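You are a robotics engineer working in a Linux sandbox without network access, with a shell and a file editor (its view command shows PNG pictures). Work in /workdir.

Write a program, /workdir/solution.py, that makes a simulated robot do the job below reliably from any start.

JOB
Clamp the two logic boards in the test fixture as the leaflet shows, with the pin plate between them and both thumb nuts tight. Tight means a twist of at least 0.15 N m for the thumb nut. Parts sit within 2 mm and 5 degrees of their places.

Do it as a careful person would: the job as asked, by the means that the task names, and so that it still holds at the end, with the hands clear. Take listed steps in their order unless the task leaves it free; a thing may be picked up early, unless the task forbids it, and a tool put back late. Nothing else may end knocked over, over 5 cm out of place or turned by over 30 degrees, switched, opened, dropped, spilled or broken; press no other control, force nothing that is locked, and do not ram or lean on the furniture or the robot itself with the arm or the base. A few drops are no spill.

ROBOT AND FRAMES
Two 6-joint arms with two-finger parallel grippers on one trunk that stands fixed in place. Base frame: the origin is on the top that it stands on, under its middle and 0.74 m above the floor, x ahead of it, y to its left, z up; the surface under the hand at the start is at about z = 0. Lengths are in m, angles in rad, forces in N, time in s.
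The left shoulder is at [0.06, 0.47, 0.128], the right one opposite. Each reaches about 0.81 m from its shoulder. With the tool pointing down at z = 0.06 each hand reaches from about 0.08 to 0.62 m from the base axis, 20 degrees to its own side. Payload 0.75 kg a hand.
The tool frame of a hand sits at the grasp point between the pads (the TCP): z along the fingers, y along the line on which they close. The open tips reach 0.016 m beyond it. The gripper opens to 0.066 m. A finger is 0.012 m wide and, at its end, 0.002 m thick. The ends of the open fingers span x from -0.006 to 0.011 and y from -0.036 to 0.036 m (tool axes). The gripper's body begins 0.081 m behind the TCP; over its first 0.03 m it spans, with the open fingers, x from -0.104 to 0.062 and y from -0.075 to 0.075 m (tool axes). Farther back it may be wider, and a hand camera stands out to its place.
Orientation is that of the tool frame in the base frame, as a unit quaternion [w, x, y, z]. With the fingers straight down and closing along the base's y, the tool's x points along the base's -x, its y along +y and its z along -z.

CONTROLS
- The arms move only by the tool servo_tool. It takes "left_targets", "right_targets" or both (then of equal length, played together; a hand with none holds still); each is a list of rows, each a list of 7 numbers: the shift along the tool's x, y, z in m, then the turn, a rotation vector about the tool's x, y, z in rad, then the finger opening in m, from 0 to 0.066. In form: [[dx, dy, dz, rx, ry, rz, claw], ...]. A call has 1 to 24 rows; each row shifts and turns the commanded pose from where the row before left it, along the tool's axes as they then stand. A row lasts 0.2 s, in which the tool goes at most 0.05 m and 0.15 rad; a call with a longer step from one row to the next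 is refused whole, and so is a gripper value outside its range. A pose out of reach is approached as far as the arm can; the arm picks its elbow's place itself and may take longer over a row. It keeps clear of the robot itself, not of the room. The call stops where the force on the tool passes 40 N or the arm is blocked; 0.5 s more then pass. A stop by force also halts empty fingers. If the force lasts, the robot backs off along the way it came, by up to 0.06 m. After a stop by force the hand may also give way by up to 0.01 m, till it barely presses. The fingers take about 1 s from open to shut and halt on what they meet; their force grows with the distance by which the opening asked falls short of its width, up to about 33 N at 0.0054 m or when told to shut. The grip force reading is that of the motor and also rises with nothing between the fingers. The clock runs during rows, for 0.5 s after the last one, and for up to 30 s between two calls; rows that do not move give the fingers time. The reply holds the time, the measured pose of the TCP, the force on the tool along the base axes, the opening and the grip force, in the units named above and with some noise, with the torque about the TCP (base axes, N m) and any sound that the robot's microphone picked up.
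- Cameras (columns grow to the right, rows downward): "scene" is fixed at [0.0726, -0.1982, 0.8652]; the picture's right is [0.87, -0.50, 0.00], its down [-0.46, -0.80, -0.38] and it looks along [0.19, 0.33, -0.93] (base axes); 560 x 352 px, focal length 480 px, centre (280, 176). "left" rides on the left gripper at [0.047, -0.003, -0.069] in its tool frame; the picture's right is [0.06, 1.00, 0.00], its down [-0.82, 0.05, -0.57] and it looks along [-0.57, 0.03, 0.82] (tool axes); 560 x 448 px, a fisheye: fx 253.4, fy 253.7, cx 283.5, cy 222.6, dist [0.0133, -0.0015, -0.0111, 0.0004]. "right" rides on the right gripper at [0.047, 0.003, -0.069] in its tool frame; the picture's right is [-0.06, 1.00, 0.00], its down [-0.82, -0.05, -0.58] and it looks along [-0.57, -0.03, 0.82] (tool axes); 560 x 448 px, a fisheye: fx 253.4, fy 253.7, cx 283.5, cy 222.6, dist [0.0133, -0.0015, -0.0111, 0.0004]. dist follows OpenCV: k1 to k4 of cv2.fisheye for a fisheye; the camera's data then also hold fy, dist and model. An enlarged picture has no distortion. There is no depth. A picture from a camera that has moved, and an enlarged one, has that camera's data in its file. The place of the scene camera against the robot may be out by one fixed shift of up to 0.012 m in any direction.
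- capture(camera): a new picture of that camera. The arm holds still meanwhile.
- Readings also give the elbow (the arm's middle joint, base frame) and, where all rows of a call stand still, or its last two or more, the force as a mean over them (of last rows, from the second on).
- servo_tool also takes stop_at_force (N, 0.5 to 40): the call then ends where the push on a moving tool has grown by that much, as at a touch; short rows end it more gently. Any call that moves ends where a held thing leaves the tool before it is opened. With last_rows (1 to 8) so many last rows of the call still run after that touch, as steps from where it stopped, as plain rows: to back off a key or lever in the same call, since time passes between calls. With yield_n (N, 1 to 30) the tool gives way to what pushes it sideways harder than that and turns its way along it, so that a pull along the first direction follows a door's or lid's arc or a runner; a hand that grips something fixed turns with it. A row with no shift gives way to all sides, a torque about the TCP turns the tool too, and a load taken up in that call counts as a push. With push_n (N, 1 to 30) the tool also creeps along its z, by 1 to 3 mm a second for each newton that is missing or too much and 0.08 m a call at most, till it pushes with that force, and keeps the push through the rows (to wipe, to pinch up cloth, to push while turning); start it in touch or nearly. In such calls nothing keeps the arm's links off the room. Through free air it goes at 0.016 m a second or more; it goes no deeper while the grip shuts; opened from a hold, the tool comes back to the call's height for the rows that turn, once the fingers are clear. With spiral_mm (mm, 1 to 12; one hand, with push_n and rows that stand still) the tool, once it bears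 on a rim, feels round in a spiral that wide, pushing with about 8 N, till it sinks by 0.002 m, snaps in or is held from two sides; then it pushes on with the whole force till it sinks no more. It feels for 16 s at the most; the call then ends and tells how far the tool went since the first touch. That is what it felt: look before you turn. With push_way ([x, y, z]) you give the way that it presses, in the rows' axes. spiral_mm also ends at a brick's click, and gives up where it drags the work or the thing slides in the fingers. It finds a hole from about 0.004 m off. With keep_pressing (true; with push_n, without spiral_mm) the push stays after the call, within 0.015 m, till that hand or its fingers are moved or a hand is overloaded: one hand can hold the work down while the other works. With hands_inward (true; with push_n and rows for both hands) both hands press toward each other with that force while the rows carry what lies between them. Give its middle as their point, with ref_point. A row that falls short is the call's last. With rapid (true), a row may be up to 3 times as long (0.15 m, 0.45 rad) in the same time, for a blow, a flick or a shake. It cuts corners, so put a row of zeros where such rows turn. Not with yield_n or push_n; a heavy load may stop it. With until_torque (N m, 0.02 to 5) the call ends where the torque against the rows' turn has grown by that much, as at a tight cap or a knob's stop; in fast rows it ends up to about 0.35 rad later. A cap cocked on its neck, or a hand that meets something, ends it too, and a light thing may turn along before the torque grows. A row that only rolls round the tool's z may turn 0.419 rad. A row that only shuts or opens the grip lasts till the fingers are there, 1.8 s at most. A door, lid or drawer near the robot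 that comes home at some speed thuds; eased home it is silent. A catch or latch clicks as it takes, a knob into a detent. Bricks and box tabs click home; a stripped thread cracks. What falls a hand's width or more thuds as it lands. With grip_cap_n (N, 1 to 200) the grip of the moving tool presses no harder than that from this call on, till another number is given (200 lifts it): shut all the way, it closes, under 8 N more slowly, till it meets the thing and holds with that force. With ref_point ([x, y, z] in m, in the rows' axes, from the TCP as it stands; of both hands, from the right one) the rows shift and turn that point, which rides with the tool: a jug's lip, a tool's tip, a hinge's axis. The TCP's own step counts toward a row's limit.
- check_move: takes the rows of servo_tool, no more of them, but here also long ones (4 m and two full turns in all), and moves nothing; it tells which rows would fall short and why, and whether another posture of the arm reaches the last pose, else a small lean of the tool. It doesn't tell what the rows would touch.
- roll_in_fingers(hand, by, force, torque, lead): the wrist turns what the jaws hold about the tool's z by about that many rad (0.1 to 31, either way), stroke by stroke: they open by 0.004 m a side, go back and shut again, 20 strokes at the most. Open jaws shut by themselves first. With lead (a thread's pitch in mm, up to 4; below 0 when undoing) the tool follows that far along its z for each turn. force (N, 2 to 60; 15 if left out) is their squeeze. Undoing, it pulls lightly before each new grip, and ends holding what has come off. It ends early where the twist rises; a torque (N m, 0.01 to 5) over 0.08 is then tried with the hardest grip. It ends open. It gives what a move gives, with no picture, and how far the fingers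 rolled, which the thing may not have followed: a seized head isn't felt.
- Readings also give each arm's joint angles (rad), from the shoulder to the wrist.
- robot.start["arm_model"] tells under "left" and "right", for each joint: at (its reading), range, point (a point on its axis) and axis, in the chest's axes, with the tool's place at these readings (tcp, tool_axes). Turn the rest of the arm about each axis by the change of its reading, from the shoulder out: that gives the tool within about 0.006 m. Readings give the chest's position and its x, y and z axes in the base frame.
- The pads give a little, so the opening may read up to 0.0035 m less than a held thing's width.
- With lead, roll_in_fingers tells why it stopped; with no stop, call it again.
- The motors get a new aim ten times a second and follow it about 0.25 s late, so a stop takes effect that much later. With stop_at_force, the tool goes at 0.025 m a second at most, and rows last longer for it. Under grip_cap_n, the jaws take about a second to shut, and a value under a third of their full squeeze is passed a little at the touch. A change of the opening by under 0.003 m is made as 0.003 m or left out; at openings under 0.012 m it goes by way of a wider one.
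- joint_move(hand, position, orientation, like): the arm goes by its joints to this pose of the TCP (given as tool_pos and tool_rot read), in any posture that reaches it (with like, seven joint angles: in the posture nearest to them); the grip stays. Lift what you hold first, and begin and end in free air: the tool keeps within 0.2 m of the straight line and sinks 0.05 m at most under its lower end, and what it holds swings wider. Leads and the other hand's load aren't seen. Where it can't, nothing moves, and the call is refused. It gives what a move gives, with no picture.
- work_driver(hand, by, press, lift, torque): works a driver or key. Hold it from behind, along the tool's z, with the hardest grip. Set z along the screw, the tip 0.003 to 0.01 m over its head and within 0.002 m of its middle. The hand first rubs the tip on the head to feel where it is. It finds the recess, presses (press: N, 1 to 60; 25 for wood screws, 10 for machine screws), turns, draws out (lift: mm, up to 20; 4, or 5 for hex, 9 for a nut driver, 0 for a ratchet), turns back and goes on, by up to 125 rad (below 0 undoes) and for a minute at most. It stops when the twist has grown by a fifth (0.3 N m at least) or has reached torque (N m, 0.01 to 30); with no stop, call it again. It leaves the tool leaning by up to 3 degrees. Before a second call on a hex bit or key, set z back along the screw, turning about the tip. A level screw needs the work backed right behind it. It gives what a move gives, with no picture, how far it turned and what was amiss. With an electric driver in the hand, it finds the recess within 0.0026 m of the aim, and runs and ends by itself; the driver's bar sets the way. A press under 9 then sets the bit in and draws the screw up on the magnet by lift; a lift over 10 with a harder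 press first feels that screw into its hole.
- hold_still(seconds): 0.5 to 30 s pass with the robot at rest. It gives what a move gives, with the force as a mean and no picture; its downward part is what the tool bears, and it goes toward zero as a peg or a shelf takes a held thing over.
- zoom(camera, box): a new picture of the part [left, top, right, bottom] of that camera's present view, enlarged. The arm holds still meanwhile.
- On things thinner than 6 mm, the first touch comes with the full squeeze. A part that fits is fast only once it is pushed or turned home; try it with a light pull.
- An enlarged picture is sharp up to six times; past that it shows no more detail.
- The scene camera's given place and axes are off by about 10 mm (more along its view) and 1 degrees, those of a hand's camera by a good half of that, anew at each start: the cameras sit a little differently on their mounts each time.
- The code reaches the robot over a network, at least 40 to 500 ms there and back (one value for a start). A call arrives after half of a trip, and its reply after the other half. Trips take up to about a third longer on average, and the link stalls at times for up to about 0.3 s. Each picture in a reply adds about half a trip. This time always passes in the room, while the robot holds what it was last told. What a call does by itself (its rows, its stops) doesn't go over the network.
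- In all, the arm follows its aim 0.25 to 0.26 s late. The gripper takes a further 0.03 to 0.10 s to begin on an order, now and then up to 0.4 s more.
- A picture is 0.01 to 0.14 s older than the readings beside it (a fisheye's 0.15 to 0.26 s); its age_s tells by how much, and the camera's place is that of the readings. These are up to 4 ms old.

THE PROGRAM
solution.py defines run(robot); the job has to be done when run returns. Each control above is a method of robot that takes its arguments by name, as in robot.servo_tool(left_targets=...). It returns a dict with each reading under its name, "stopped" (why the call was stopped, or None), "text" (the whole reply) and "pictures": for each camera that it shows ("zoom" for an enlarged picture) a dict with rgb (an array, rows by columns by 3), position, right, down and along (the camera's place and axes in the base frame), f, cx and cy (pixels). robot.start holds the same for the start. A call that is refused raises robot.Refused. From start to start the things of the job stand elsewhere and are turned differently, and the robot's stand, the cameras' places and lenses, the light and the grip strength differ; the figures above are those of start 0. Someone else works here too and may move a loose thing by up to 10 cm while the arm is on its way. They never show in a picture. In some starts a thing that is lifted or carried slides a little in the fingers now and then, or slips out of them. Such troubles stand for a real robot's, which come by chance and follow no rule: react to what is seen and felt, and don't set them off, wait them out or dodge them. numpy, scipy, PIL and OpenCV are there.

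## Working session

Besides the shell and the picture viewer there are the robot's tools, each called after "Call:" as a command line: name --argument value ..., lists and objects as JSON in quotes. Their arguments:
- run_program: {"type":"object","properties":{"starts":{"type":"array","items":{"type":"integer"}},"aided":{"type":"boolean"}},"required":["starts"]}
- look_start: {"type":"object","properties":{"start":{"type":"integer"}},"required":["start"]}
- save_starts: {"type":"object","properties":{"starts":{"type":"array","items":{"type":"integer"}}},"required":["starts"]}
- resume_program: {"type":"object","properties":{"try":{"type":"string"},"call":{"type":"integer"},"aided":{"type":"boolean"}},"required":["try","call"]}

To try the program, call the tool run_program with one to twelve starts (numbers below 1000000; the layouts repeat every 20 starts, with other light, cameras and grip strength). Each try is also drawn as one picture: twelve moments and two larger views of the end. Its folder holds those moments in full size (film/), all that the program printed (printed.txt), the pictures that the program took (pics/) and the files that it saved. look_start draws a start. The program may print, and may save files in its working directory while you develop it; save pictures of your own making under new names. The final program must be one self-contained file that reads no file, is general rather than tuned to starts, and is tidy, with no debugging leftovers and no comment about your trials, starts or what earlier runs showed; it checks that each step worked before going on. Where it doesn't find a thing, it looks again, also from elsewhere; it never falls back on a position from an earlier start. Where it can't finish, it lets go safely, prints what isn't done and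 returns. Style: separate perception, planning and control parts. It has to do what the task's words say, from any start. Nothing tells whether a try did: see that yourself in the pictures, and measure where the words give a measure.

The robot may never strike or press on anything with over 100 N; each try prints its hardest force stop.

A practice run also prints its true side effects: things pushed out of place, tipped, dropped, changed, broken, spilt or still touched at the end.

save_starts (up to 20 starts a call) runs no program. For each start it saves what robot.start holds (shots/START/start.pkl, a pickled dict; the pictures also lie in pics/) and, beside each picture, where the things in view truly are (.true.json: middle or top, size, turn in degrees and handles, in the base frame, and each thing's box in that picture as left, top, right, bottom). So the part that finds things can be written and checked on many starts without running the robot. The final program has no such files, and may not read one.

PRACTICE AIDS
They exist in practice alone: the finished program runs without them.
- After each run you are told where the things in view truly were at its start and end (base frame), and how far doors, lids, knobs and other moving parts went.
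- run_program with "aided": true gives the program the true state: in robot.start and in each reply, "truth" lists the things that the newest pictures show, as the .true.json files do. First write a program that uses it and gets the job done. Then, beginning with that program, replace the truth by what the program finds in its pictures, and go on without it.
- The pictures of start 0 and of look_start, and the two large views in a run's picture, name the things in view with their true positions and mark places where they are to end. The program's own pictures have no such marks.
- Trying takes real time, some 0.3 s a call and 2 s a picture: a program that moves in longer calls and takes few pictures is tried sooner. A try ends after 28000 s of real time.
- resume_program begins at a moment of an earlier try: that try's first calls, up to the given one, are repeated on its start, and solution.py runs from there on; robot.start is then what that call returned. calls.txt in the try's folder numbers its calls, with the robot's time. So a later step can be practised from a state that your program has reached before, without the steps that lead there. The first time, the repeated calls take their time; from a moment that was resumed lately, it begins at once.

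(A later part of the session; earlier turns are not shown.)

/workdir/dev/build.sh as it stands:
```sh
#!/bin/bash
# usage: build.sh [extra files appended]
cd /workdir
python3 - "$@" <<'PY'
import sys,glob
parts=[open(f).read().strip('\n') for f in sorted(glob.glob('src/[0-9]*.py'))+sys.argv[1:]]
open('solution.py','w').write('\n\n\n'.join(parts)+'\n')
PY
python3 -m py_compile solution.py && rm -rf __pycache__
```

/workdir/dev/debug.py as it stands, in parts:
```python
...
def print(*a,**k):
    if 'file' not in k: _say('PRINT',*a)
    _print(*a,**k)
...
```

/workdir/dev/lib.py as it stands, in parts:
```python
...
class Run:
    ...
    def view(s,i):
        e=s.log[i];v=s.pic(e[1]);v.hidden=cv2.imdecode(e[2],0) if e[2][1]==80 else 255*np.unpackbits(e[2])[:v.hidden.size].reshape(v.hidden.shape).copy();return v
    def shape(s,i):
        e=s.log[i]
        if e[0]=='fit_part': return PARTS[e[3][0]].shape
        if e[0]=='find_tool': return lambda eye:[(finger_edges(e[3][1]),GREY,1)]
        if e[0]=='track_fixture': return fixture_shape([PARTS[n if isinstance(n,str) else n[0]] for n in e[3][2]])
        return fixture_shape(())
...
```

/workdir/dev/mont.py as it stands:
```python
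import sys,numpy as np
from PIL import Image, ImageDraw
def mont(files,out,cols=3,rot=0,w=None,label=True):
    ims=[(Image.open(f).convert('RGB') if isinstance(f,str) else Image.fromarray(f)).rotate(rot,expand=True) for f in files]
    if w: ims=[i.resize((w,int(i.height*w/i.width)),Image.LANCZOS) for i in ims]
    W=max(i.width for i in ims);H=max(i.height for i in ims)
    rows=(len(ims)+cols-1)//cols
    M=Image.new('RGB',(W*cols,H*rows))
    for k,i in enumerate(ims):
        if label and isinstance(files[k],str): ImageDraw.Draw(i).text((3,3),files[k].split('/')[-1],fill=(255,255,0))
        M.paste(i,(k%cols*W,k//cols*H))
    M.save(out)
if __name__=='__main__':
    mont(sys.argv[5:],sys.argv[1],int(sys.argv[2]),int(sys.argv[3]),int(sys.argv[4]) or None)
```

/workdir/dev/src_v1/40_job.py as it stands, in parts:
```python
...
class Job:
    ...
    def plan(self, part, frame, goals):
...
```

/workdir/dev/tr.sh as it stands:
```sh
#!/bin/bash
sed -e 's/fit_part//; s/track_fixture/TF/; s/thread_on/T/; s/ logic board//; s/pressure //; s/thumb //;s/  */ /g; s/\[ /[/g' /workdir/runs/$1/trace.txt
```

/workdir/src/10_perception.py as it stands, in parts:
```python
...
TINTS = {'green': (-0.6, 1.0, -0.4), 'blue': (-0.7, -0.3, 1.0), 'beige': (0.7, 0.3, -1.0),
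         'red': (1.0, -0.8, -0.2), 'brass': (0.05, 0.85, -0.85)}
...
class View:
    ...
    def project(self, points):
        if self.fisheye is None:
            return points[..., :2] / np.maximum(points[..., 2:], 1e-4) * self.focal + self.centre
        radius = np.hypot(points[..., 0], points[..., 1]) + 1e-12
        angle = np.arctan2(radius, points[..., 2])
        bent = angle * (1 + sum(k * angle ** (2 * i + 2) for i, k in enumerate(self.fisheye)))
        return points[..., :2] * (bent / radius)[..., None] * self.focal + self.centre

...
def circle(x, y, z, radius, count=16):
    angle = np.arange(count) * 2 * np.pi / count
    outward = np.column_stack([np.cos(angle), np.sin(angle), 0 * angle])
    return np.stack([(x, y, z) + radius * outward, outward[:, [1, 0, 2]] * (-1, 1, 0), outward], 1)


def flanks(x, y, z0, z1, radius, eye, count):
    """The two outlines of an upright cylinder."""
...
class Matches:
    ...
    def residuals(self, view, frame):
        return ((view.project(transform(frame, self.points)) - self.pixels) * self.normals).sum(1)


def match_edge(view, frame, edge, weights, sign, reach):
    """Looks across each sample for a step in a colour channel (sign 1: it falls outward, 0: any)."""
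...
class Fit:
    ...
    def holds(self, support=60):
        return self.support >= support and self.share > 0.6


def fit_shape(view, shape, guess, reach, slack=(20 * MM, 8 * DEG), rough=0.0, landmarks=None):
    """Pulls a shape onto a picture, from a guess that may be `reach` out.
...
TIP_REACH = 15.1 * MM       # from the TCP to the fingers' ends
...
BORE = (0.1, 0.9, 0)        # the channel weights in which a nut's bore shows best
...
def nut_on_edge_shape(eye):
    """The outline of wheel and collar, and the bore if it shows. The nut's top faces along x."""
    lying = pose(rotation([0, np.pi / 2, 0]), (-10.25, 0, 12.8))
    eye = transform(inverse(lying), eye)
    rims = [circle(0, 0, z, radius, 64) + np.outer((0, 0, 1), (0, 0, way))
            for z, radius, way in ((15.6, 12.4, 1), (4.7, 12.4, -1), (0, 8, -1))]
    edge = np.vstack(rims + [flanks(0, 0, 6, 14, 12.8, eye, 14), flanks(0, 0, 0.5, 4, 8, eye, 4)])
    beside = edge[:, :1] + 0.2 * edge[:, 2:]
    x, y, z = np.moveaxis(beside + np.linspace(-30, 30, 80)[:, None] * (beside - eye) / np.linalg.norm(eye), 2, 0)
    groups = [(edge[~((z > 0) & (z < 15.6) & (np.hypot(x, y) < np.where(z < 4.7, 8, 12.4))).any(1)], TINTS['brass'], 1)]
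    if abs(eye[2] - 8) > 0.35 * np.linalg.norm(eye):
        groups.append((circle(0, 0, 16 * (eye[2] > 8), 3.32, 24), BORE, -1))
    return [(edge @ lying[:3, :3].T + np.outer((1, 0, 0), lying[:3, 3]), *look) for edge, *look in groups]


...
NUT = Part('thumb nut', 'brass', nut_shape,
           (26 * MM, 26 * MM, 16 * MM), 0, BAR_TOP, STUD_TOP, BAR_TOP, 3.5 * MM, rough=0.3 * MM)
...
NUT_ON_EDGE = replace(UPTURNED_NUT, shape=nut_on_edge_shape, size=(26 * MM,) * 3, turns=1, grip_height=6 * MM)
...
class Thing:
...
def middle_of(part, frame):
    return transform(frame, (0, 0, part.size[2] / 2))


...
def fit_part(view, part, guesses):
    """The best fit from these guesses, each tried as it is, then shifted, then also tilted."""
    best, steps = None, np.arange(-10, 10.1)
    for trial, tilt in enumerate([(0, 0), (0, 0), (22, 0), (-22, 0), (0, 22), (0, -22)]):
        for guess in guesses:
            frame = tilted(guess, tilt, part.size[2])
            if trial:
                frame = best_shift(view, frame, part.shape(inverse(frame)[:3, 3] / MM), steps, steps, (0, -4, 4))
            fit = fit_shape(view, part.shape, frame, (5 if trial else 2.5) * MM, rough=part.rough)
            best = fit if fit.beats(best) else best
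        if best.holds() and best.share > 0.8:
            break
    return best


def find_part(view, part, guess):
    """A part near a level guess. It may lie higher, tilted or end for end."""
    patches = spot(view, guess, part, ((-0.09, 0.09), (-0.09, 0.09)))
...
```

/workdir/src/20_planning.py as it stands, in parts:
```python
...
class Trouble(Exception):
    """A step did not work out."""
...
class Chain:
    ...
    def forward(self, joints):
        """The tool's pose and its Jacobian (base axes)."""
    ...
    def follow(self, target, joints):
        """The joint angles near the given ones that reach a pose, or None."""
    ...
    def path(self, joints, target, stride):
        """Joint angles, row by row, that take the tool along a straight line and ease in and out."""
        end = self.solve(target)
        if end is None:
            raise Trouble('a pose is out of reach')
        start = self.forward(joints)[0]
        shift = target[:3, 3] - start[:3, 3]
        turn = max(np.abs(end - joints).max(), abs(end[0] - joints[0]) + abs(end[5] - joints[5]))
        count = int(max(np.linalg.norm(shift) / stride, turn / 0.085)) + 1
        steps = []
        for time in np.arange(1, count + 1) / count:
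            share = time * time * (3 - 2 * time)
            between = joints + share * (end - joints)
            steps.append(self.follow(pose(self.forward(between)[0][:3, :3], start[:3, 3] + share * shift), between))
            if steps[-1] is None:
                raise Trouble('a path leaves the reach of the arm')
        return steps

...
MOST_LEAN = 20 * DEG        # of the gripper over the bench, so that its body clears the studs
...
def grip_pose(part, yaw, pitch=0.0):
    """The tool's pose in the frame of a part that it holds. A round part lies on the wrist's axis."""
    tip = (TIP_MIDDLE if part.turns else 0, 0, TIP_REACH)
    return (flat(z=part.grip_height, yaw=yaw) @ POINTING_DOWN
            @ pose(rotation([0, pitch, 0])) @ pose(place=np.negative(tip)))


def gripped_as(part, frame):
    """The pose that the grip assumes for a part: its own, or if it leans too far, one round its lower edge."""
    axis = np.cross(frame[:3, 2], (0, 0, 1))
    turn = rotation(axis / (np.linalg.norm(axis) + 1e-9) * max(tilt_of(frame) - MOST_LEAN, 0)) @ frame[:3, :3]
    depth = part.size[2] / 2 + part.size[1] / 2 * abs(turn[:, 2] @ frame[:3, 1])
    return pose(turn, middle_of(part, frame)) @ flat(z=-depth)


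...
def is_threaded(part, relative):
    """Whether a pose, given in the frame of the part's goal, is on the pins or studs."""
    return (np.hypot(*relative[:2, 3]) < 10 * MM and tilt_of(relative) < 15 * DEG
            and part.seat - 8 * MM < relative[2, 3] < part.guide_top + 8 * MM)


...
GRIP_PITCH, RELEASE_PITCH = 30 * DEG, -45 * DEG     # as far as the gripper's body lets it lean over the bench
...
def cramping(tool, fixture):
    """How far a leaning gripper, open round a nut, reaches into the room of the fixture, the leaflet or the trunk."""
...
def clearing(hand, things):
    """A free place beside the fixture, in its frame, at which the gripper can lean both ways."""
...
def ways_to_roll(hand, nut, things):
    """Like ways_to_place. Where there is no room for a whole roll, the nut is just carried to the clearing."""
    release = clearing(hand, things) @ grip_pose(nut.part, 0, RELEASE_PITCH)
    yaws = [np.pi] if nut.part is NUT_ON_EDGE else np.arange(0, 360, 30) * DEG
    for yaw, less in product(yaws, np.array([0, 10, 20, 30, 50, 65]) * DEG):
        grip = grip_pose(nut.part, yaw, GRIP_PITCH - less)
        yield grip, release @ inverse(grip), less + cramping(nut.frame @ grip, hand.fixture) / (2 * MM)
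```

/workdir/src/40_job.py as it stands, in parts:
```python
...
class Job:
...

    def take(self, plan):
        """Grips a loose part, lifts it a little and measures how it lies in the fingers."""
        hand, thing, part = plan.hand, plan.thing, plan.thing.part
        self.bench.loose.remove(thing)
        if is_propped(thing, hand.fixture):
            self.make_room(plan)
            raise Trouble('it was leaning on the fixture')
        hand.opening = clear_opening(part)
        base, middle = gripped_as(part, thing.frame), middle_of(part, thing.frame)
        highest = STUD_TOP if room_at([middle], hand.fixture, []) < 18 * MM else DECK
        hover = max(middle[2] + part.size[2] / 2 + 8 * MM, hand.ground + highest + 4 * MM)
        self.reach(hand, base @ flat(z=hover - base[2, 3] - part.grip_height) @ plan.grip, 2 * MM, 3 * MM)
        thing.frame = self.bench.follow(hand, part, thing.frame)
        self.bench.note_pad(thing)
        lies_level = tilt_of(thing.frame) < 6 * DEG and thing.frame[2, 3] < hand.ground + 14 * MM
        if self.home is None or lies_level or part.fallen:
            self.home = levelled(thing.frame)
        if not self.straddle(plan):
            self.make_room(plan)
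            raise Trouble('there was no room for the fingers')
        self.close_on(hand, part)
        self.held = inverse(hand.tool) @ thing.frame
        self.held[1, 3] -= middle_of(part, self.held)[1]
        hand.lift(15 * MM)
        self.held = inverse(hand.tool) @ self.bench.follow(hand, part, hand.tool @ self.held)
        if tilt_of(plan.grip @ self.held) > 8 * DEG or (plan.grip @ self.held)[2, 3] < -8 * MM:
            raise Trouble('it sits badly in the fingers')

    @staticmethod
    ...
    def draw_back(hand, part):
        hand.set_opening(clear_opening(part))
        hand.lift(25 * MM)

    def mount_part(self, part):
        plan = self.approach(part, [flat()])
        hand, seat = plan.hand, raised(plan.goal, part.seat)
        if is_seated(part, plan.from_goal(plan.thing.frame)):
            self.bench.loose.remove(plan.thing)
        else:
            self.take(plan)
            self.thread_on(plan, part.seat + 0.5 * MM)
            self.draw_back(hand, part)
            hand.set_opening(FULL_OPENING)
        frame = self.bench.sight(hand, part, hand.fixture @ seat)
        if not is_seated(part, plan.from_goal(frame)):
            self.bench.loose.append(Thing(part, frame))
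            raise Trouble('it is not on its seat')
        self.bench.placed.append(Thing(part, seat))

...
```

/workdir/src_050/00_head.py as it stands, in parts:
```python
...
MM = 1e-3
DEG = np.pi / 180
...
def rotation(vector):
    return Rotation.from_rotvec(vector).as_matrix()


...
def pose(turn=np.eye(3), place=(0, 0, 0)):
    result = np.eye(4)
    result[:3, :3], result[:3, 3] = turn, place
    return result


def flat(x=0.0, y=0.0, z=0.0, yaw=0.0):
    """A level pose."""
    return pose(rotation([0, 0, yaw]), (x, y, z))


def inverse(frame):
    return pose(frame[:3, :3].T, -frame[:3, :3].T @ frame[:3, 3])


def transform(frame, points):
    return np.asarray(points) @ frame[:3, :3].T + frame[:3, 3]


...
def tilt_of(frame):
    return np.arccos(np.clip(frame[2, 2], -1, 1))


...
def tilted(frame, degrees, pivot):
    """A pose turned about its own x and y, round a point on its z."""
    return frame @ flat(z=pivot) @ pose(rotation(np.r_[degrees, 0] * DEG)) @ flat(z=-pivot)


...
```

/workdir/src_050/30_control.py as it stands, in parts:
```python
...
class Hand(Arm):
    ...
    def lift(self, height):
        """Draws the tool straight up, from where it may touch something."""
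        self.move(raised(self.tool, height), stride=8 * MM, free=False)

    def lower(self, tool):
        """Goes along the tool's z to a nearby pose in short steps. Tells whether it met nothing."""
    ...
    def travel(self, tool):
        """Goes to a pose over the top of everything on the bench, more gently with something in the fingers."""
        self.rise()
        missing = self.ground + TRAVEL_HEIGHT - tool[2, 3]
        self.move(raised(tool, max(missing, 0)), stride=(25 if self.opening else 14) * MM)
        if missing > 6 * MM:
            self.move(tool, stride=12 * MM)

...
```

```bash
cd /workdir; dev/tr.sh 051_start2 | sed -n 925,1062p | cut -c1-170 | grep -v "travel\|rise" | head -90
```

```text
 #377 pic356@895 search/identify/find_nut/find_part: nut S [-3.1 -1.9 5.8 -12.9 14.3 -86.2] n=116 share=0.71
 #378 pic356@895 search/identify/find_nut/find_part: nut S [4.9 0.2 5.9 -9.7 0.1 -0.1] n=88 share=0.55
 #379 pic357@898 approach/identify/find_nut/find_part: nut [7.6 13.5 -41.4 11.2 -29.1 2.1] n=72 share=0.43
 #380 pic357@898 approach/identify/find_nut/find_part: nut D [5.9 12.1 -36.7 5.8 -31.8 1.1] n=81 share=0.48
 #381 pic357@898 approach/identify/find_nut/find_part: nut S [7.3 13.9 -34.9 -16.4 -18.6 87.5] n=76 share=0.59
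 #382 pic357@898 approach/identify/find_nut/find_part: nut S [-3.2 -3.8 0.8 -0.8 27.1 -4.2] n=69 share=0.54
 #383 pic359@902 approach/search/identify/find_part: nut [10.9 -0.7 -1.9 -16.3 -3.6 -0.1] n=46 share=0.27
 #384 pic360@903 search/identify/find_nut/find_part: nut [28.5 -1. 40.2 -1. -0.4 0.5] n=154 share=0.92
 #385 pic362@905 approach/search/identify/find_part: nut [-52.9 -6.7 56.1 -12.5 11.8 2.4] n=61 share=0.73
 #386 pic363@906 search/identify/find_nut/find_part: nut [-3.6 -5. -10.4 -0.8 13.6 0.1] n=55 share=0.38
 #387 pic363@906 search/identify/find_nut/find_part: nut D [-2.5 -4.8 -6.6 -0. 11.8 0.1] n=58 share=0.40
 #388 pic363@906 search/identify/find_nut/find_part: nut S [-1.7 -2.6 1.8 -3.2 2.5 -88.3] n=111 share=0.69
 #389 pic363@906 search/identify/find_nut/find_part: nut S [4.9 4.9 7.7 25.8 0.2 -0.1] n=75 share=0.47
 #390 pic366@913 search/identify/find_nut/find_part: nut [0.3 27.8 40. 0.2 -1.4 0.8] n=154 share=0.92
 #391 pic367@914 approach/search/identify/find_part: nut [9.9 27.6 -45.9 -17.4 -6.5 0.2] n=48 share=0.29
 #392 pic368@915 search/identify/find_nut/find_part: nut [-4.2 -4.6 -12.1 0.9 14.1 -0.1] n=56 share=0.39
 #393 pic368@915 search/identify/find_nut/find_part: nut D [-2.1 1.2 -2.2 21.5 9.9 1.8] n=63 share=0.38
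 #394 pic368@915 search/identify/find_nut/find_part: nut S [-2. -2.3 -9.6 1.6 0.8 -88.5] n=95 share=0.71
 #395 pic368@915 search/identify/find_nut/find_part: nut S [4.7 5. 2.3 23.8 -0.5 -0. ] n=64 share=0.49
 #396 pic369@918 approach/identify/find_nut/find_part: nut [3.7 3.4 -7.5 -3.2 -18. -0.6] n=60 share=0.36
 #397 pic369@918 approach/identify/find_nut/find_part: nut D [2. 3.5 -1.4 -1.9 -13.6 -0.3] n=59 share=0.41
 #398 pic369@918 approach/identify/find_nut/find_part: nut S [2.7 4.2 -6.4 -1.2 -12.6 93.3] n=112 share=0.87
 #399 pic369@918 approach/identify/find_nut/find_part: nut S [4.6 -1.1 5.6 -7.1 -4. 0.2] n=96 share=0.61
[919] l roll_over/take/reach/settle step [5.9 6.5 -59.3] miss [-0.6 0.2 -0.8] F [0.1 3.2 0.4] p 0.0 w 38.0
 #400 pic370@920 roll_over/take/follow: nut S [1.1 4.7 7.9 17.8 2.6 0.9] n=95 share=0.61
 -- nut in fixture [-163. 47.5 -2.9] tilt [-8.9 3.8] | in hand [-9.3 4.8 37. ]
[921] l roll_over/take/straddle/lower step [-10.4 4.2 -7.9] miss [0.4 0. 0.3] F [-0.4 -3.3 -0.9] p -1.3 w 38.0
[922] l roll_over/take/straddle/lower step [1.2 -0.3 -3.5] miss [0.2 0. -0.2] F [-0.4 0.1 1.2] p 0.8 w 38.0
[923] l roll_over/take/straddle/lower step [1.5 -0.3 -3.1] miss [0.1 1.4 -0. ] F [-1. 1.1 0.2] p -0.2 w 38.0
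[924] l roll_over/take/straddle/lower step [1.5 -1.7 -3.2] miss [0.4 0.7 0.8] F [0.9 1.4 1.6] p 1.2 w 38.0
[925] l roll_over/take/straddle/settle step [0.9 -0.9 -3.5] miss [-0.4 -0.6 1.3] F [0.1 0.2 0.8] p 0.4 w 38.0
[926] l roll_over/take/straddle/settle step [0.4 0.6 -1.3] miss [-0.6 0.8 -0.9] F [-0.3 1.1 1.1] p 0.7 w 38.0
[927] l opening (0,) -> 24.4 g 33.4 F [0.1 0.2 0. ]
[928] l roll_over/take/lift step [0. 0. 15.] miss [0.4 0.3 -1. ] F [0.7 0. -3. ] p -3.4 w 24.4
 #401 pic371@929 roll_over/take/follow: nut S [-7.2 -5.9 1.1 -26.8 7.4 3. ] n=99 share=0.76
 -- nut in fixture [-171. 54.7 10.5] tilt [17.9 -1.5] | in hand [8.2 -5.9 22.6]
PRINT nut: it sits badly in the fingers
[933] l let_go/put_down/lower step [1.7 0.1 -2.7] miss [-0.1 0.3 -0.1] F [-1.6 -0.5 0.9] p 0.6 w 24.4
[934] l let_go/put_down/lower step [1.7 -0.1 -2.7] miss [0.3 0. -0.7] F [1. -1.3 0.6] p 0.3 w 24.4
[935] l let_go/put_down/lower step [1.3 0.2 -2. ] miss [0.1 -0.1 0.3] F [-0.6 0.2 0.5] p 0.2 w 24.4
[936] l let_go/put_down/lower step [1.5 0.2 -3.1] miss [0.3 -0.3 0.2] F [-0.4 -0.7 1. ] p 0.7 w 24.4
[937] l opening (0.0344,) -> 34.5 g 0.0 F [0.1 1.3 -0.5]
 #402 pic372@940 approach/identify/find_nut/find_part: nut [2.2 3.6 -8.5 -4.1 -13.8 -0.8] n=59 share=0.35
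 #403 pic372@940 approach/identify/find_nut/find_part: nut D [0.9 3.9 -2.5 -2. -9.7 -0. ] n=59 share=0.41
 #404 pic374@944 approach/search/identify/find_part: nut [11.9 -1.1 -2.1 -17.5 -3.4 0.7] n=50 share=0.30
 #405 pic375@945 search/identify/find_nut/find_part: nut [-28.1 1.5 40. 1.5 0.1 1.1] n=155 share=0.92
 #406 pic377@947 approach/search/identify/find_part: nut [-50.6 -5.9 54.4 -12.1 12.6 2.8] n=57 share=0.70
 #407 pic379@950 approach/search/identify/find_part: nut [-30.6 22. -32.1 21.7 -12.6 3.8] n=59 share=0.35
 #408 pic380@951 search/identify/find_nut/find_part: nut [56.7 -9.4 49.9 -0. 1.6 -0.6] n=162 share=0.96
 #409 pic381@952 search/identify/find_nut/find_part: nut [-1.1 -4. -13. 1.6 16.6 -0.3] n=58 share=0.35
 #410 pic381@952 search/identify/find_nut/find_part: nut D [0.5 -4.5 -7.4 -0.8 9. -0. ] n=63 share=0.38
 #411 pic381@952 search/identify/find_nut/find_part: nut S [1. -1.9 -2.4 1.5 1.8 -92. ] n=100 share=0.74
 #412 pic381@952 search/identify/find_nut/find_part: nut S [0.6 0. 0. 0. -1.3 -0. ] n=72 share=0.55
 #413 pic384@959 approach/search/identify/find_part: nut [4.4 -15.1 15.2 1.4 28.1 -0.1] n=50 share=0.30
 #414 pic385@960 search/identify/find_nut/find_part: nut [-28.4 -3.5 40.3 1.2 0.3 -0.2] n=152 share=0.90
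 #415 pic386@961 approach/search/identify/find_part: nut [10. 0. -1.9 -15.6 -7.6 -0.1] n=48 share=0.29
 #416 pic387@962 approach/search/identify/find_part: nut [-50.5 -6. 56.2 -12.2 8.8 0.3] n=46 share=0.68
 #417 pic388@963 search/identify/find_nut/find_part: nut [-2. -4.8 -6.7 -2.1 8. 0.5] n=55 share=0.38
 #418 pic388@963 search/identify/find_nut/find_part: nut D [-1.5 0.3 -4.2 17. 6.6 1.3] n=66 share=0.39
 #419 pic390@966 search/identify/find_nut/find_part: nut [-55.8 11.7 49.4 -0.3 -1.4 -0.3] n=164 share=0.98
 #420 pic391@967 approach/search/identify/find_part: nut [-59.8 34.3 -61.6 11.7 -11.7 -2.5] n=74 share=0.44
 #421 pic393@970 search/identify/find_nut/find_part: nut [5.7 -8.8 -11.2 -14. -1. -0. ] n=75 share=0.45
 #422 pic393@970 search/identify/find_nut/find_part: nut D [5.5 -7.3 -5.8 -15.6 -7.1 -0. ] n=83 share=0.49
 #423 pic393@970 search/identify/find_nut/find_part: nut S [4.8 -5.3 -5.6 0.4 1.2 -86.2] n=104 share=0.84
 #424 pic393@970 search/identify/find_nut/find_part: nut S [6. 5.6 6. 15.7 -2.6 -3.7] n=77 share=0.52
 #425 pic394@973 approach/identify/find_nut/find_part: nut [10.9 3.7 -8.7 -4.4 -44.1 -0.9] n=54 share=0.39
 #426 pic394@973 approach/identify/find_nut/find_part: nut D [7.6 4.3 -6.3 -1. -28.5 -0.2] n=43 share=0.32
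 #427 pic396@977 approach/search/identify/find_part: nut [8.1 19.9 -36.2 -23.6 -5.6 0.3] n=58 share=0.35
 #428 pic397@978 search/identify/find_nut/find_part: nut [-2.8 27.4 39.3 0.1 -1.5 0.5] n=154 share=0.92
 #429 pic398@979 approach/search/identify/find_part: nut [-53.2 -4.2 56.2 -12.3 15. 2.3] n=63 share=0.68
 #430 pic399@980 search/identify/find_nut/find_part: nut S [2.9 -2.5 -10.3 19.4 -16.1 -86.3] n=96 share=0.72
 #431 pic399@980 search/identify/find_nut/find_part: nut S [4.7 4.5 1.7 22.4 -0.6 -0.1] n=72 share=0.55
 #432 pic400@983 approach/identify/find_nut/find_part: nut [2.7 3.9 -1.6 -0.2 -10.9 -0. ] n=54 share=0.38
 #433 pic400@983 approach/identify/find_nut/find_part: nut D [0.9 6.7 -13.5 28.5 -0.9 -0.2] n=67 share=0.40
 #434 pic400@983 approach/identify/find_nut/find_part: nut S [4.5 1.2 -0.4 -16. -10.6 88.1] n=121 share=0.76
 #435 pic400@983 approach/identify/find_nut/find_part: nut S [0.8 -0.3 -1.7 -0. -2.3 0.4] n=65 share=0.51
 #436 pic401@985 approach/identify/find_nut/find_part: nut [-7.3 0.4 10.2 8.6 18.1 -1.7] n=110 share=0.65
 #437 pic402@988 approach/identify/find_nut/find_part: nut [-0. 3.5 -4.6 11.3 0.3 0. ] n=76 share=0.45
 #438 pic402@988 approach/identify/find_nut/find_part: nut D [-0.2 0.8 -3.8 1.1 1.6 -0. ] n=73 share=0.43
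 #439 pic402@988 approach/identify/find_nut/find_part: nut S [0.4 -1.8 -8.1 0.8 0. 89.3] n=113 share=0.90
 #440 pic402@988 approach/identify/find_nut/find_part: nut S [0.4 -0. 0.6 0. -1.4 -0. ] n=77 share=0.61
 #441 pic403@991 approach/identify/find_nut/find_part: nut [2.7 3.4 -5.7 -3.1 -12.8 -0.6] n=51 share=0.35
 #442 pic403@991 approach/identify/find_nut/find_part: nut D [1.5 3.7 -0.4 -1.4 -9.5 0.1] n=58 share=0.40
PRINT nut: it does not stay where it was seen
 #443 pic406@996 search/identify/find_nut/find_part: nut [1.3 28.1 39.9 0.1 -1.1 0.4] n=156 share=0.93
 #444 pic407@997 approach/search/identify/find_part: nut [-52.6 -3.8 56.5 -12. 13.3 2.8] n=65 share=0.70
 #445 pic408@998 search/identify/find_nut/find_part: nut S [-1.5 0.8 2.6 0.3 6.7 92.8] n=106 share=0.64
 #446 pic408@998 search/identify/find_nut/find_part: nut S [5.1 1.3 -21.6 8.5 -5. 0.7] n=96 share=0.74
 #447 pic409@1001 approach/identify/find_nut/find_part: nut [-3.4 2.1 -7.1 -6. 43.9 1.2] n=59 share=0.35
 #448 pic409@1001 approach/identify/find_nut/find_part: nut D [-0.4 6.1 -6.6 27.5 -1.1 -0.2] n=66 share=0.39
```

```bash
cd /workdir; cat dev/logpics.py; cat dev/fallen.py; cat dev/lib.py; python dev/logpics.py 051_start2 369 370 371 372 394 400 401 402
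```

```text
import sys,pickle,cv2,numpy as np
# usage: logpics.py RUN k k k ... [RUN k ...]  -> pics/a.png
out=[];run=None
for a in sys.argv[1:]:
    if '_' in a: run=a;P=pickle.load(open(f'/workdir/runs/{run}/log.pkl','rb'))[0];continue
    im=cv2.imdecode(P[int(a)][0]['png'],1)[...,::-1];k=260/max(im.shape[:2]);im=cv2.resize(im,None,fx=k,fy=k,interpolation=cv2.INTER_AREA)
    o=np.zeros((260,260,3),np.uint8);o[:im.shape[0],:im.shape[1]]=im;cv2.putText(o,run[9:]+' '+a,(3,14),0,.5,(0,255,255));out.append(o)
while len(out)%6: out.append(out[0]*0)
cv2.imwrite('/workdir/pics/a.png',np.vstack([np.hstack(out[i:i+6]) for i in range(0,len(out),6)]))
exec(open('/workdir/dev/lib.py').read())
import time
# usage: fallen.py RUN idx idx ... : fits the three postures on logged find_part pictures
ims=[]
for a in sys.argv[1:]:
    if '_' in a: r=Run(a);name=a;continue
    i=int(a);e=r.log[i];v=r.view(i);g=e[3][1][0]
    # level the guess with the camera's given pose
    g=inverse(v.given)@levelled(v.given@g) if 'find_part' not in e[6] else g
    res=[]
    for part in (NUT,UPTURNED_NUT,NUT_ON_EDGE):
        t=time.time();f=find_part(v,part,g);res.append((part,f,time.time()-t))
    print(name,i,' | '.join('-' +f' {t:.1f}s' if f is None else f'n={f.support} s={f.share:.2f} d={d6(g,f.frame).round(0)} {t:.1f}s' for p,f,t in res))
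    ok=[x for x in res if x[1] is not None]
    best=max(ok,key=lambda x:x[1].share) if ok else None
    im=overlay(v,[(best[0].shape,best[1].frame)] if best else [],1.5,False)
    c=(v.project(transform(best[1].frame if best else g,(0,0,.01)))*1.5).astype(int);h=int(1.5*v.focal[0]*.024/g[2,3])
    im=cv2.getRectSubPix(im,(2*h,2*h),tuple(map(float,c)));ims.append(cv2.resize(im,(300,300),interpolation=cv2.INTER_CUBIC))
while len(ims)%6: ims.append(ims[0]*0)
cv2.imwrite('/workdir/pics/a.png',np.vstack([np.hstack(ims[i:i+6]) for i in range(0,len(ims),6)])[...,::-1])
import sys,pickle,json,glob,os
sys.path.insert(0,'/workdir/dev')
for f in sorted(glob.glob('/workdir/src/[0-9]*.py')): exec(compile(open(f).read(),f,'exec'))
from mont import mont
np.set_printoptions(suppress=True,linewidth=170,precision=2)
def toolpose(r,h):
    q=r[h+'_tool_rot'];return pose(Rotation.from_quat([q[1],q[2],q[3],q[0]]).as_matrix(),r[h+'_tool_pos'])
def overlay(v,items,scale=1.5,hid=True):
    img=np.clip(v.rgb,0,255)
    if hid: img=np.where(v.hidden[...,None]>0,img*.8+[30,0,0],img)
    img=cv2.resize(np.clip(img,0,255).astype(np.uint8),None,fx=scale,fy=scale,interpolation=cv2.INTER_CUBIC)
    for shape,T in items:
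        for e in shape(inverse(T)[:3,3]/MM):
            for p in v.project(transform(T,e[0][:,0]*MM)):
                if np.all(np.abs(p)<1e4): cv2.circle(img,tuple(int(round(((c+.5)*scale-.5)*16)) for c in p),12,(255,0,255),-1,cv2.LINE_AA,4)
    return img
def d6(a,b): return difference(a,b)/np.repeat([MM,DEG],3)
PARTS={p.name:p for p in (GREEN,PLATE,BLUE,BAR,NUT)}
PARTS.update({'thumb nut S':NUT_ON_EDGE,'thumb nut D':UPTURNED_NUT})
class Run:
    def __init__(s,name):
        s.pics,s.log,s.calls,s.moves=pickle.load(open(f'/workdir/runs/{name}/log.pkl','rb'))
    def pic(s,k):
        p,g=s.pics[k];return View({**p,'rgb':cv2.imdecode(p['png'],1)},g)
    def view(s,i):
        e=s.log[i];v=s.pic(e[1]);v.hidden=cv2.imdecode(e[2],0) if e[2][1]==80 else 255*np.unpackbits(e[2])[:v.hidden.size].reshape(v.hidden.shape).copy();return v
    def shape(s,i):
        e=s.log[i]
        if e[0]=='fit_part': return PARTS[e[3][0]].shape
        if e[0]=='find_tool': return lambda eye:[(finger_edges(e[3][1]),GREY,1)]
        if e[0]=='track_fixture': return fixture_shape([PARTS[n if isinstance(n,str) else n[0]] for n in e[3][2]])
        return fixture_shape(())
    def img(s,i,scale=1,hid=True):
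        e=s.log[i];im=overlay(s.view(i),[(s.shape(j),f[5][0]) for j,f in enumerate(s.log) if f[1]==e[1] and j<=i],scale,hid)
        cv2.putText(im,f'#{i} {e[5][2]:.2f} {e[6][-30:]}',(3,14),0,.5,(255,255,0));return im
```

View /workdir/pics/a.png

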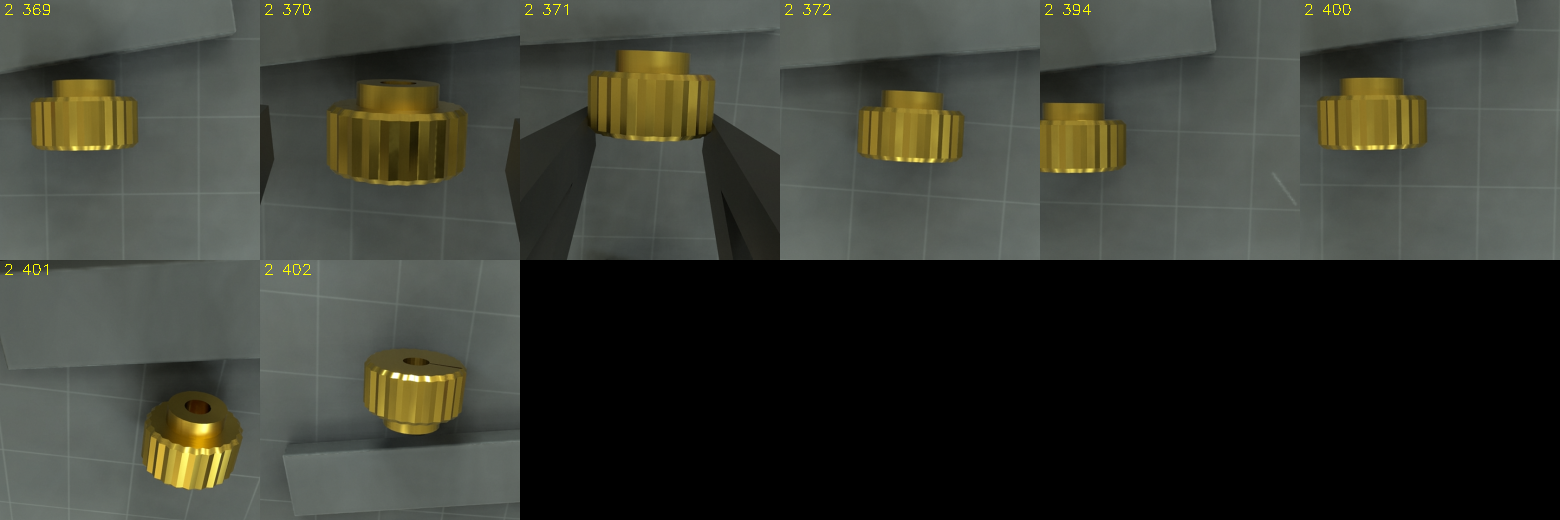

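```bash
cd /workdir; cat > /tmp/ov.py <<'E'
exec(open('/workdir/dev/lib.py').read())
r=Run(sys.argv[1]);ims=[]
for i in map(int,sys.argv[2:]):
    e=r.log[i];v=r.view(i);T=e[5][0];sh=r.shape(i)
    S=3;im=cv2.resize(np.clip(v.rgb,0,255).astype(np.uint8),None,fx=S,fy=S,interpolation=cv2.INTER_CUBIC)
    scale=v.focal[0]/T[2,3];fin=max(2.5,3*.3e-3*scale)
    for g in sh(inverse(T)[:3,3]/MM):
        m=match_edge(v,T,*g,np.ceil(fin));res=m.residuals(v,T)
        for p in v.project(transform(T,g[0][:,0]*MM)): cv2.circle(im,tuple(int((c+.5)*S) for c in p),4,(255,0,0),-1)
        for p,x in zip(v.project(transform(T,m.points)),res): cv2.circle(im,tuple(int((c+.5)*S) for c in p),4,(0,255,0) if abs(x)<.4*fin else (0,0,255),-1)
    c=(v.project(transform(T,(0,0,.013)))*S);h=int(S*scale*.021)
    im=cv2.resize(cv2.getRectSubPix(im,(2*h,2*h),tuple(map(float,c))),(390,390),interpolation=cv2.INTER_AREA);cv2.putText(im,f'{i} {e[5][2]:.2f}',(3,14),0,.5,(255,255,0));ims.append(im)
while len(ims)%4: ims.append(ims[0]*0)
cv2.imwrite('/workdir/pics/a.png',np.vstack([np.hstack(ims[i:i+4]) for i in range(0,len(ims),4)])[...,::-1])
E
cp /tmp/ov.py dev/ov.py; python dev/ov.py 051_start2 381 388 394 398 400 401 411 434
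```

```text
(no output)
```

View /workdir/pics/a.png

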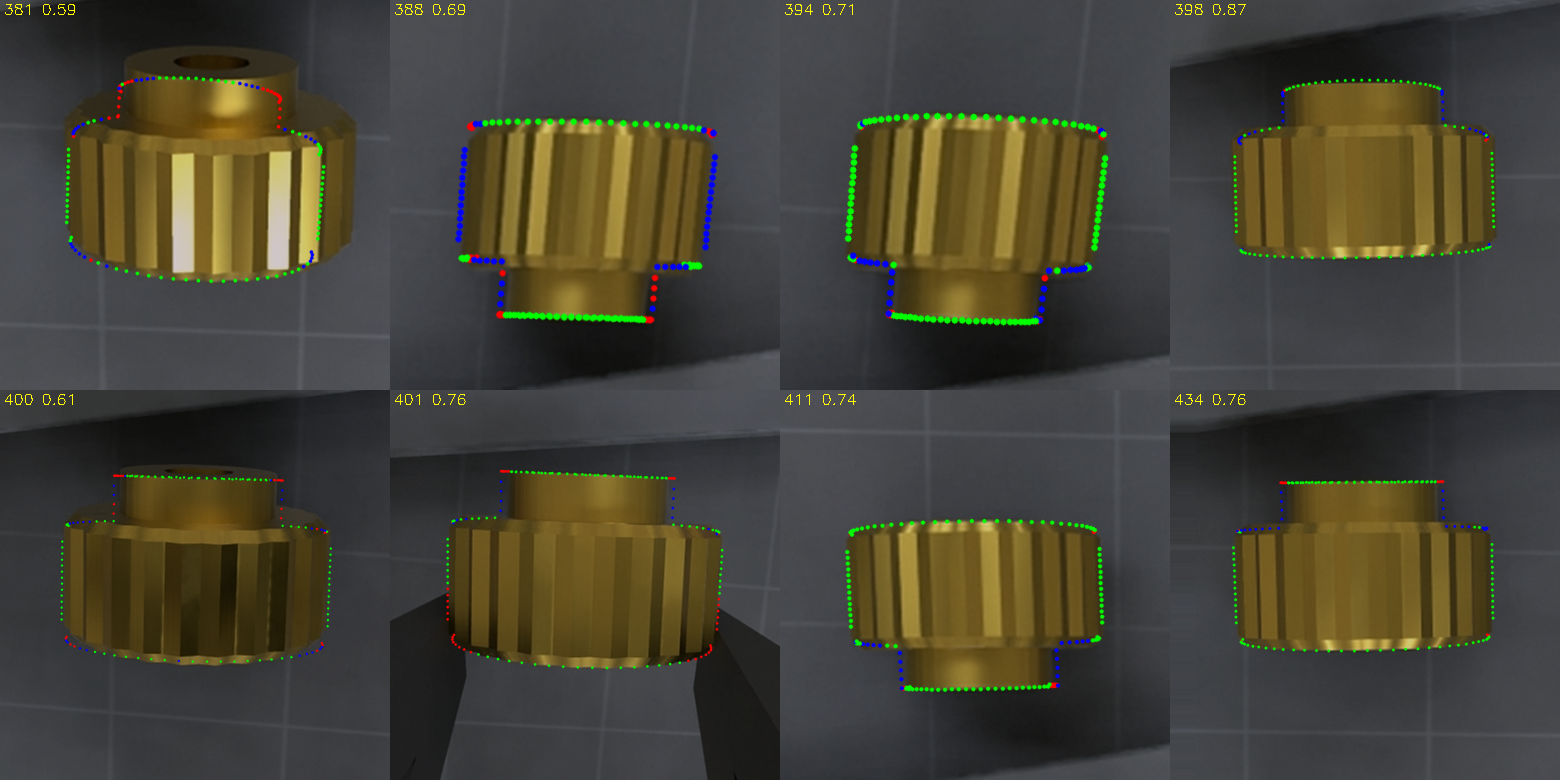

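```bash
cd /workdir; cat > /tmp/tune.py <<'E'
exec(open('/workdir/dev/lib.py').read())
items=[]
for n in ('051_start2','051_start5'):
    r=Run(n)
    idx=[i for i,e in enumerate(r.log) if e[0]=='fit_part' and e[3][0].endswith(' S') and e[5][2]>.68 and e[5][1]>90]
    for i in idx[::max(1,len(idx)//20)]: items.append((r.view(i),r.log[i][5][0]))
print(len(items))
def make(top=15.6,low=4.7,rr=12.4,rc=8,rw=12.8,z0=0):
    def shape(eye):
        lying = pose(rotation([0, np.pi / 2, 0]), (-10.25, 0, 12.8))
        eye = transform(inverse(lying), eye)
        rims = [circle(0, 0, z, radius, 64) + np.outer((0, 0, 1), (0, 0, way))
                for z, radius, way in ((top, rr, 1), (low, rr, -1), (z0, rc, -1))]
        edge = np.vstack(rims + [flanks(0, 0, 6.5, 14, rw, eye, 14), flanks(0, 0, 0.5, 4, rc, eye, 4)])
        beside = edge[:, :1] + 0.2 * edge[:, 2:]
        x, y, z = np.moveaxis(beside + np.linspace(-30, 30, 80)[:, None] * (beside - eye) / np.linalg.norm(eye), 2, 0)
        groups = [(edge[~((z > z0) & (z < top) & (np.hypot(x, y) < np.where(z < low, rc, rr))).any(1)], TINTS['brass'], 1)]
        if abs(eye[2] - 8) > 0.35 * np.linalg.norm(eye):
            groups.append((circle(0, 0, 16 * (eye[2] > 8), 3.32, 24), BORE, -1))
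        return [(edge @ lying[:3, :3].T + np.outer((1, 0, 0), lying[:3, 3]), *look) for edge, *look in groups]
    return shape
def score(**k):
    sh=make(**k);s=[fit_shape(v,sh,T,1.5*MM,rough=.3*MM).share for v,T in items];return np.mean(s),np.min(s)
p=dict(top=15.6,low=5.2,rr=12.2,rc=7.4,rw=12.8)
print(score(),score(**p))
for it in range(2):
    for k in p:
        res=[(score(**{**p,k:p[k]+d}),p[k]+d) for d in (-.4,-.2,0,.2,.4)]
        b=max(res);p[k]=round(b[1],2);print(k,[(round(v,1),round(s[0],3)) for s,v in res])
print(p,score(**p))
E
time python /tmp/tune.py
```

```text
53
(np.float64(0.6964449010226831), np.float64(0.36)) (np.float64(0.792233860755253), np.float64(0.6615384615384615))
top [(15.2, np.float64(0.777)), (15.4, np.float64(0.786)), (15.6, np.float64(0.792)), (15.8, np.float64(0.793)), (16.0, np.float64(0.781))]
low [(4.8, np.float64(0.815)), (5.0, np.float64(0.812)), (5.2, np.float64(0.793)), (5.4, np.float64(0.781)), (5.6, np.float64(0.767))]
rr [(11.8, np.float64(0.802)), (12.0, np.float64(0.814)), (12.2, np.float64(0.815)), (12.4, np.float64(0.804)), (12.6, np.float64(0.779))]
rc [(7.0, np.float64(0.823)), (7.2, np.float64(0.839)), (7.4, np.float64(0.815)), (7.6, np.float64(0.791)), (7.8, np.float64(0.722))]
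rw [(12.4, np.float64(0.722)), (12.6, np.float64(0.775)), (12.8, np.float64(0.839)), (13.0, np.float64(0.822)), (13.2, np.float64(0.778))]
top [(15.4, np.float64(0.844)), (15.6, np.float64(0.841)), (15.8, np.float64(0.839)), (16.0, np.float64(0.8)), (16.2, np.float64(0.75))]
low [(4.4, np.float64(0.861)), (4.6, np.float64(0.858)), (4.8, np.float64(0.844)), (5.0, np.float64(0.834)), (5.2, np.float64(0.8))]
rr [(11.8, np.float64(0.843)), (12.0, np.float64(0.857)), (12.2, np.float64(0.861)), (12.4, np.float64(0.851)), (12.6, np.float64(0.825))]
rc [(6.8, np.float64(0.794)), (7.0, np.float64(0.823)), (7.2, np.float64(0.861)), (7.4, np.float64(0.863)), (7.6, np.float64(0.843))]
rw [(12.4, np.float64(0.772)), (12.6, np.float64(0.849)), (12.8, np.float64(0.863)), (13.0, np.float64(0.845)), (13.2, np.float64(0.814))]
{'top': 15.4, 'low': 4.4, 'rr': 12.2, 'rc': 7.4, 'rw': 12.8} (np.float64(0.8628606805344622), np.float64(0.6535433070866141))
real	0m20.949s
user	0m20.589s
sys	0m0.520s
```

```bash
cd /workdir; python - <<'E'
import re
def sub(f,a,b):
    s=open(f).read();assert s.count(a)==1,(f,a,s.count(a));open(f,'w').write(s.replace(a,b))
P='src/10_perception.py';L='src/20_planning.py';J='src/40_job.py'
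sub(P,'''            for z, radius, way in ((15.6, 12.4, 1), (4.7, 12.4, -1), (0, 8, -1))]
    edge = np.vstack(rims + [flanks(0, 0, 6, 14, 12.8, eye, 14), flanks(0, 0, 0.5, 4, 8, eye, 4)])
    beside = edge[:, :1] + 0.2 * edge[:, 2:]
    x, y, z = np.moveaxis(beside + np.linspace(-30, 30, 80)[:, None] * (beside - eye) / np.linalg.norm(eye), 2, 0)
    groups = [(edge[~((z > 0) & (z < 15.6) & (np.hypot(x, y) < np.where(z < 4.7, 8, 12.4))).any(1)], TINTS['brass'], 1)]
''','''            for z, radius, way in ((15.5, 12.2, 1), (4.5, 12.2, -1), (0, 7.3, -1))]
    edge = np.vstack(rims + [flanks(0, 0, 6.5, 14, 12.85, eye, 14), flanks(0, 0, 0.5, 4, 7.3, eye, 4)])
    beside = edge[:, :1] + 0.2 * edge[:, 2:]
    x, y, z = np.moveaxis(beside + np.linspace(-30, 30, 80)[:, None] * (beside - eye) / np.linalg.norm(eye), 2, 0)
    sees_nut = ((z > 0) & (z < 15.5) & (np.hypot(x, y) < np.where(z < 4.5, 7.3, 12.2))).any(1)
    groups = [(edge[~sees_nut], TINTS['brass'], 1)]
''')
sub(P,'''        if best.holds() and best.share > 0.8:
            break
    return best
''','''        if best.holds() and best.share > 0.8:
            break
    if part is NUT_ON_EDGE:     # it looks the same however far it has rolled
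        _, y, z = guesses[0][:3, 2] @ best.frame[:3, :3]
        best.frame = tilted(best.frame, (np.arctan2(-y, z) / DEG, 0), part.size[2] / 2)
    return best
''')
sub(L,'''        shift = target[:3, 3] - start[:3, 3]
        turn = max(np.abs(end - joints).max(), abs(end[0] - joints[0]) + abs(end[5] - joints[5]))
''','''        shift, change = target[:3, 3] - start[:3, 3], end - joints
        turn = max(*np.abs(change), abs(change[0]) + abs(change[5]),
                   *(np.linalg.norm(self.forward(angles)[1][3:] @ change) for angles in np.linspace(joints, end, 4)))
''')
sub(L,"between = joints + share * (end - joints)","between = joints + share * change")
sub(L,'''    axis = np.cross(frame[:3, 2], (0, 0, 1))
    turn = rotation(axis / (np.linalg.norm(axis) + 1e-9) * max(tilt_of(frame) - MOST_LEAN, 0)) @ frame[:3, :3]
''','''    axis, excess = np.cross(frame[:3, 2], (0, 0, 1)), max(tilt_of(frame) - MOST_LEAN * (not part.fallen), 0)
    turn = rotation(excess * axis / (np.linalg.norm(axis) + 1e-9)) @ frame[:3, :3]
''')
sub(L,'''    return (np.hypot(*relative[:2, 3]) < 10 * MM and tilt_of(relative) < 15 * DEG
''','''    return (not part.fallen and np.hypot(*relative[:2, 3]) < 10 * MM and tilt_of(relative) < 15 * DEG
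''')
sub(L,'''    release = clearing(hand, things) @ grip_pose(nut.part, 0, RELEASE_PITCH)
    yaws = [np.pi] if nut.part is NUT_ON_EDGE else np.arange(0, 360, 30) * DEG
    for yaw, less in product(yaws, np.array([0, 10, 20, 30, 50, 65]) * DEG):
        grip = grip_pose(nut.part, yaw, GRIP_PITCH - less)
        yield grip, release @ inverse(grip), less + cramping(nut.frame @ grip, hand.fixture) / (2 * MM)
''','''    part, place = nut.part, clearing(hand, things)
    yaws = [np.pi] if part is NUT_ON_EDGE else np.arange(0, 360, 30) * DEG
    for yaw, less in product(yaws, np.array([0, 10, 20, 30, 50, 65]) * DEG):
        grip = grip_pose(part, yaw, GRIP_PITCH - less)
        goal = place @ grip_pose(part, 0, RELEASE_PITCH) @ inverse(grip)
        goal[:3, 3] += middle_of(NUT, place) - middle_of(part, goal)
        yield grip, goal, 3 * less + cramping(gripped_as(part, nut.frame) @ grip, hand.fixture) / MM
''')
sub(J,'''    def take(self, plan):
        """Grips a loose part, lifts it a little and measures how it lies in the fingers."""
        hand, thing, part = plan.hand, plan.thing, plan.thing.part
''','''    def take(self, plan):
        """Picks up a loose part and measures how it lies in the fingers."""
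        self.pick_up(plan)
        hand = plan.hand
        self.held = inverse(hand.tool) @ self.bench.follow(hand, plan.thing.part, hand.tool @ self.held)
        if tilt_of(plan.grip @ self.held) > 8 * DEG or (plan.grip @ self.held)[2, 3] < -8 * MM:
            raise Trouble('it sits badly in the fingers')

    def pick_up(self, plan):
        hand, thing, part = plan.hand, plan.thing, plan.thing.part
''')
sub(J,'''        hand.lift(15 * MM)
        self.held = inverse(hand.tool) @ self.bench.follow(hand, part, hand.tool @ self.held)
        if tilt_of(plan.grip @ self.held) > 8 * DEG or (plan.grip @ self.held)[2, 3] < -8 * MM:
            raise Trouble('it sits badly in the fingers')
''','''        hand.lift(15 * MM)
''')
sub(J,'''        self.take(plan)
        hand, tool = plan.hand, plan.hand.fixture @ plan.goal @ plan.grip
        hand.travel(tool @ flat(z=-25 * MM))
        hand.lower(tool)
        self.held = None
        self.draw_back(hand, NUT)
        self.bench.loose.append(Thing(NUT, flat(*transform(tool, (0, 0, TIP_REACH))[:2], hand.ground)))
''','''        self.pick_up(plan)
        hand, goal = plan.hand, plan.hand.fixture @ plan.goal
        hand.travel(goal @ plan.grip @ flat(z=-18 * MM))
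        hand.lower(goal @ plan.grip)
        self.held = None
        self.draw_back(hand, NUT)
        self.bench.loose.append(Thing(NUT, flat(*middle_of(plan.thing.part, goal)[:2], hand.ground)))
''')
E
python dev/rollplan.py x 2>&1 | cut -c1-150 | head -40
```

```text
(0.155, -0.025) right [190.  30.] 0 room 37 [0, 0] [0, 0] [array([ 1.52,  0.01,  2.43, -0.76,  0.82, -1.06]), array([ 0.75,  0.38,  2.  ,  0.51,  1.41
(0.155, -0.025) left [-150.   30.] 0 room 27 [0, 0] [0, 0] [array([ 1.53,  0.24,  2.1 , -0.69,  0.91, -1.15]), array([ 0.9 ,  0.54,  1.7 ,  0.59,  1.4
    D 0 95 0 right roll 55 into 0.0 0 body x 182
    D 97 0 0 right roll 75 into 0.0 0 body x 75
    D 0 55 0 right roll 55 into 0.0 0 body x 174
    S 0 95 0 right roll 65 into 0.3 0 body x 170
    S 0 95 45 left roll 25 into 0.0 0 body x 196
    S 0 95 90 right roll 25 into 0.0 0 body x 164
    S 0 95 135 right roll 25 into 0.0 0 body x 196
    S 0 95 180 right roll 65 into 0.3 0 body x 170
    S 0 95 225 right roll 55 into 0.0 0 body x 177
    S 0 95 270 right roll 55 into 0.0 0 body x 136
    S 0 95 315 left roll 55 into 0.0 0 body x 177
    S -76 0 0 left roll 25 into 0.0 0 body x 75
    S -76 0 90 left roll 75 into 11.6 0 body x 141
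    S -76 0 180 left roll 75 into 0.0 0 body x 75
    S 121 -17 0 right roll 75 into 0.0 0 body x 58
    S 121 -17 90 right roll 75 into 0.1 0 body x 124
    S 121 -17 180 right roll 55 into 0.0 0 body x 58
    S 121 -17 270 right roll 75 into 0.0 0 body x -15
(0.155, 0.025) right [190.  30.] 0 room 37 [0, 0] [0, 0] [array([ 1.52,  0.14,  2.25, -0.72,  0.86, -1.11]), array([ 0.84,  0.47,  1.84,  0.56,  1.44,
(0.155, 0.025) left [-150.   30.] 0 room 27 [0, 0] [0, 0] [array([ 1.52,  0.12,  2.29, -0.73,  0.85, -1.1 ]), array([ 0.82,  0.45,  1.88,  0.55,  1.44
(0.205, -0.025) right [190.  30.] 0 room 37 [0, 0] [0, 0] [array([ 1.33,  0.03,  2.41, -0.81,  0.74, -1.19]), array([ 0.67,  0.47,  1.83,  0.45,  1.51
(0.205, -0.025) left [-150.   30.] 0 room 27 [0, 0] [0, 0] [array([ 1.39,  0.26,  2.08, -0.72,  0.84, -1.26]), array([ 0.82,  0.63,  1.54,  0.54,  1.5
(0.205, 0.025) right [190.  30.] 0 room 37 [0, 0] [0, 0] [array([ 1.36,  0.16,  2.23, -0.76,  0.79, -1.22]), array([ 0.76,  0.55,  1.68,  0.51,  1.54,
(0.205, 0.025) left [-150.   30.] 0 room 27 [0, 0] [0, 0] [array([ 1.36,  0.14,  2.27, -0.77,  0.78, -1.22]), array([ 0.74,  0.54,  1.71,  0.5 ,  1.53
(0.18, 0) right [190.  30.] 0 room 37 [0, 0] [0, 0] [array([ 1.43,  0.09,  2.34, -0.76,  0.8 , -1.14]), array([ 0.75,  0.47,  1.84,  0.51,  1.47, -2.6
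(0.18, 0) left [-150.   30.] 0 room 27 [0, 0] [0, 0] [array([ 1.45,  0.19,  2.19, -0.73,  0.84, -1.18]), array([ 0.82,  0.54,  1.71,  0.54,  1.5 , -2.
```

```bash
cd /workdir; dev/build.sh dev/debug.py dev/topple.py
```

```text
(no output)
```

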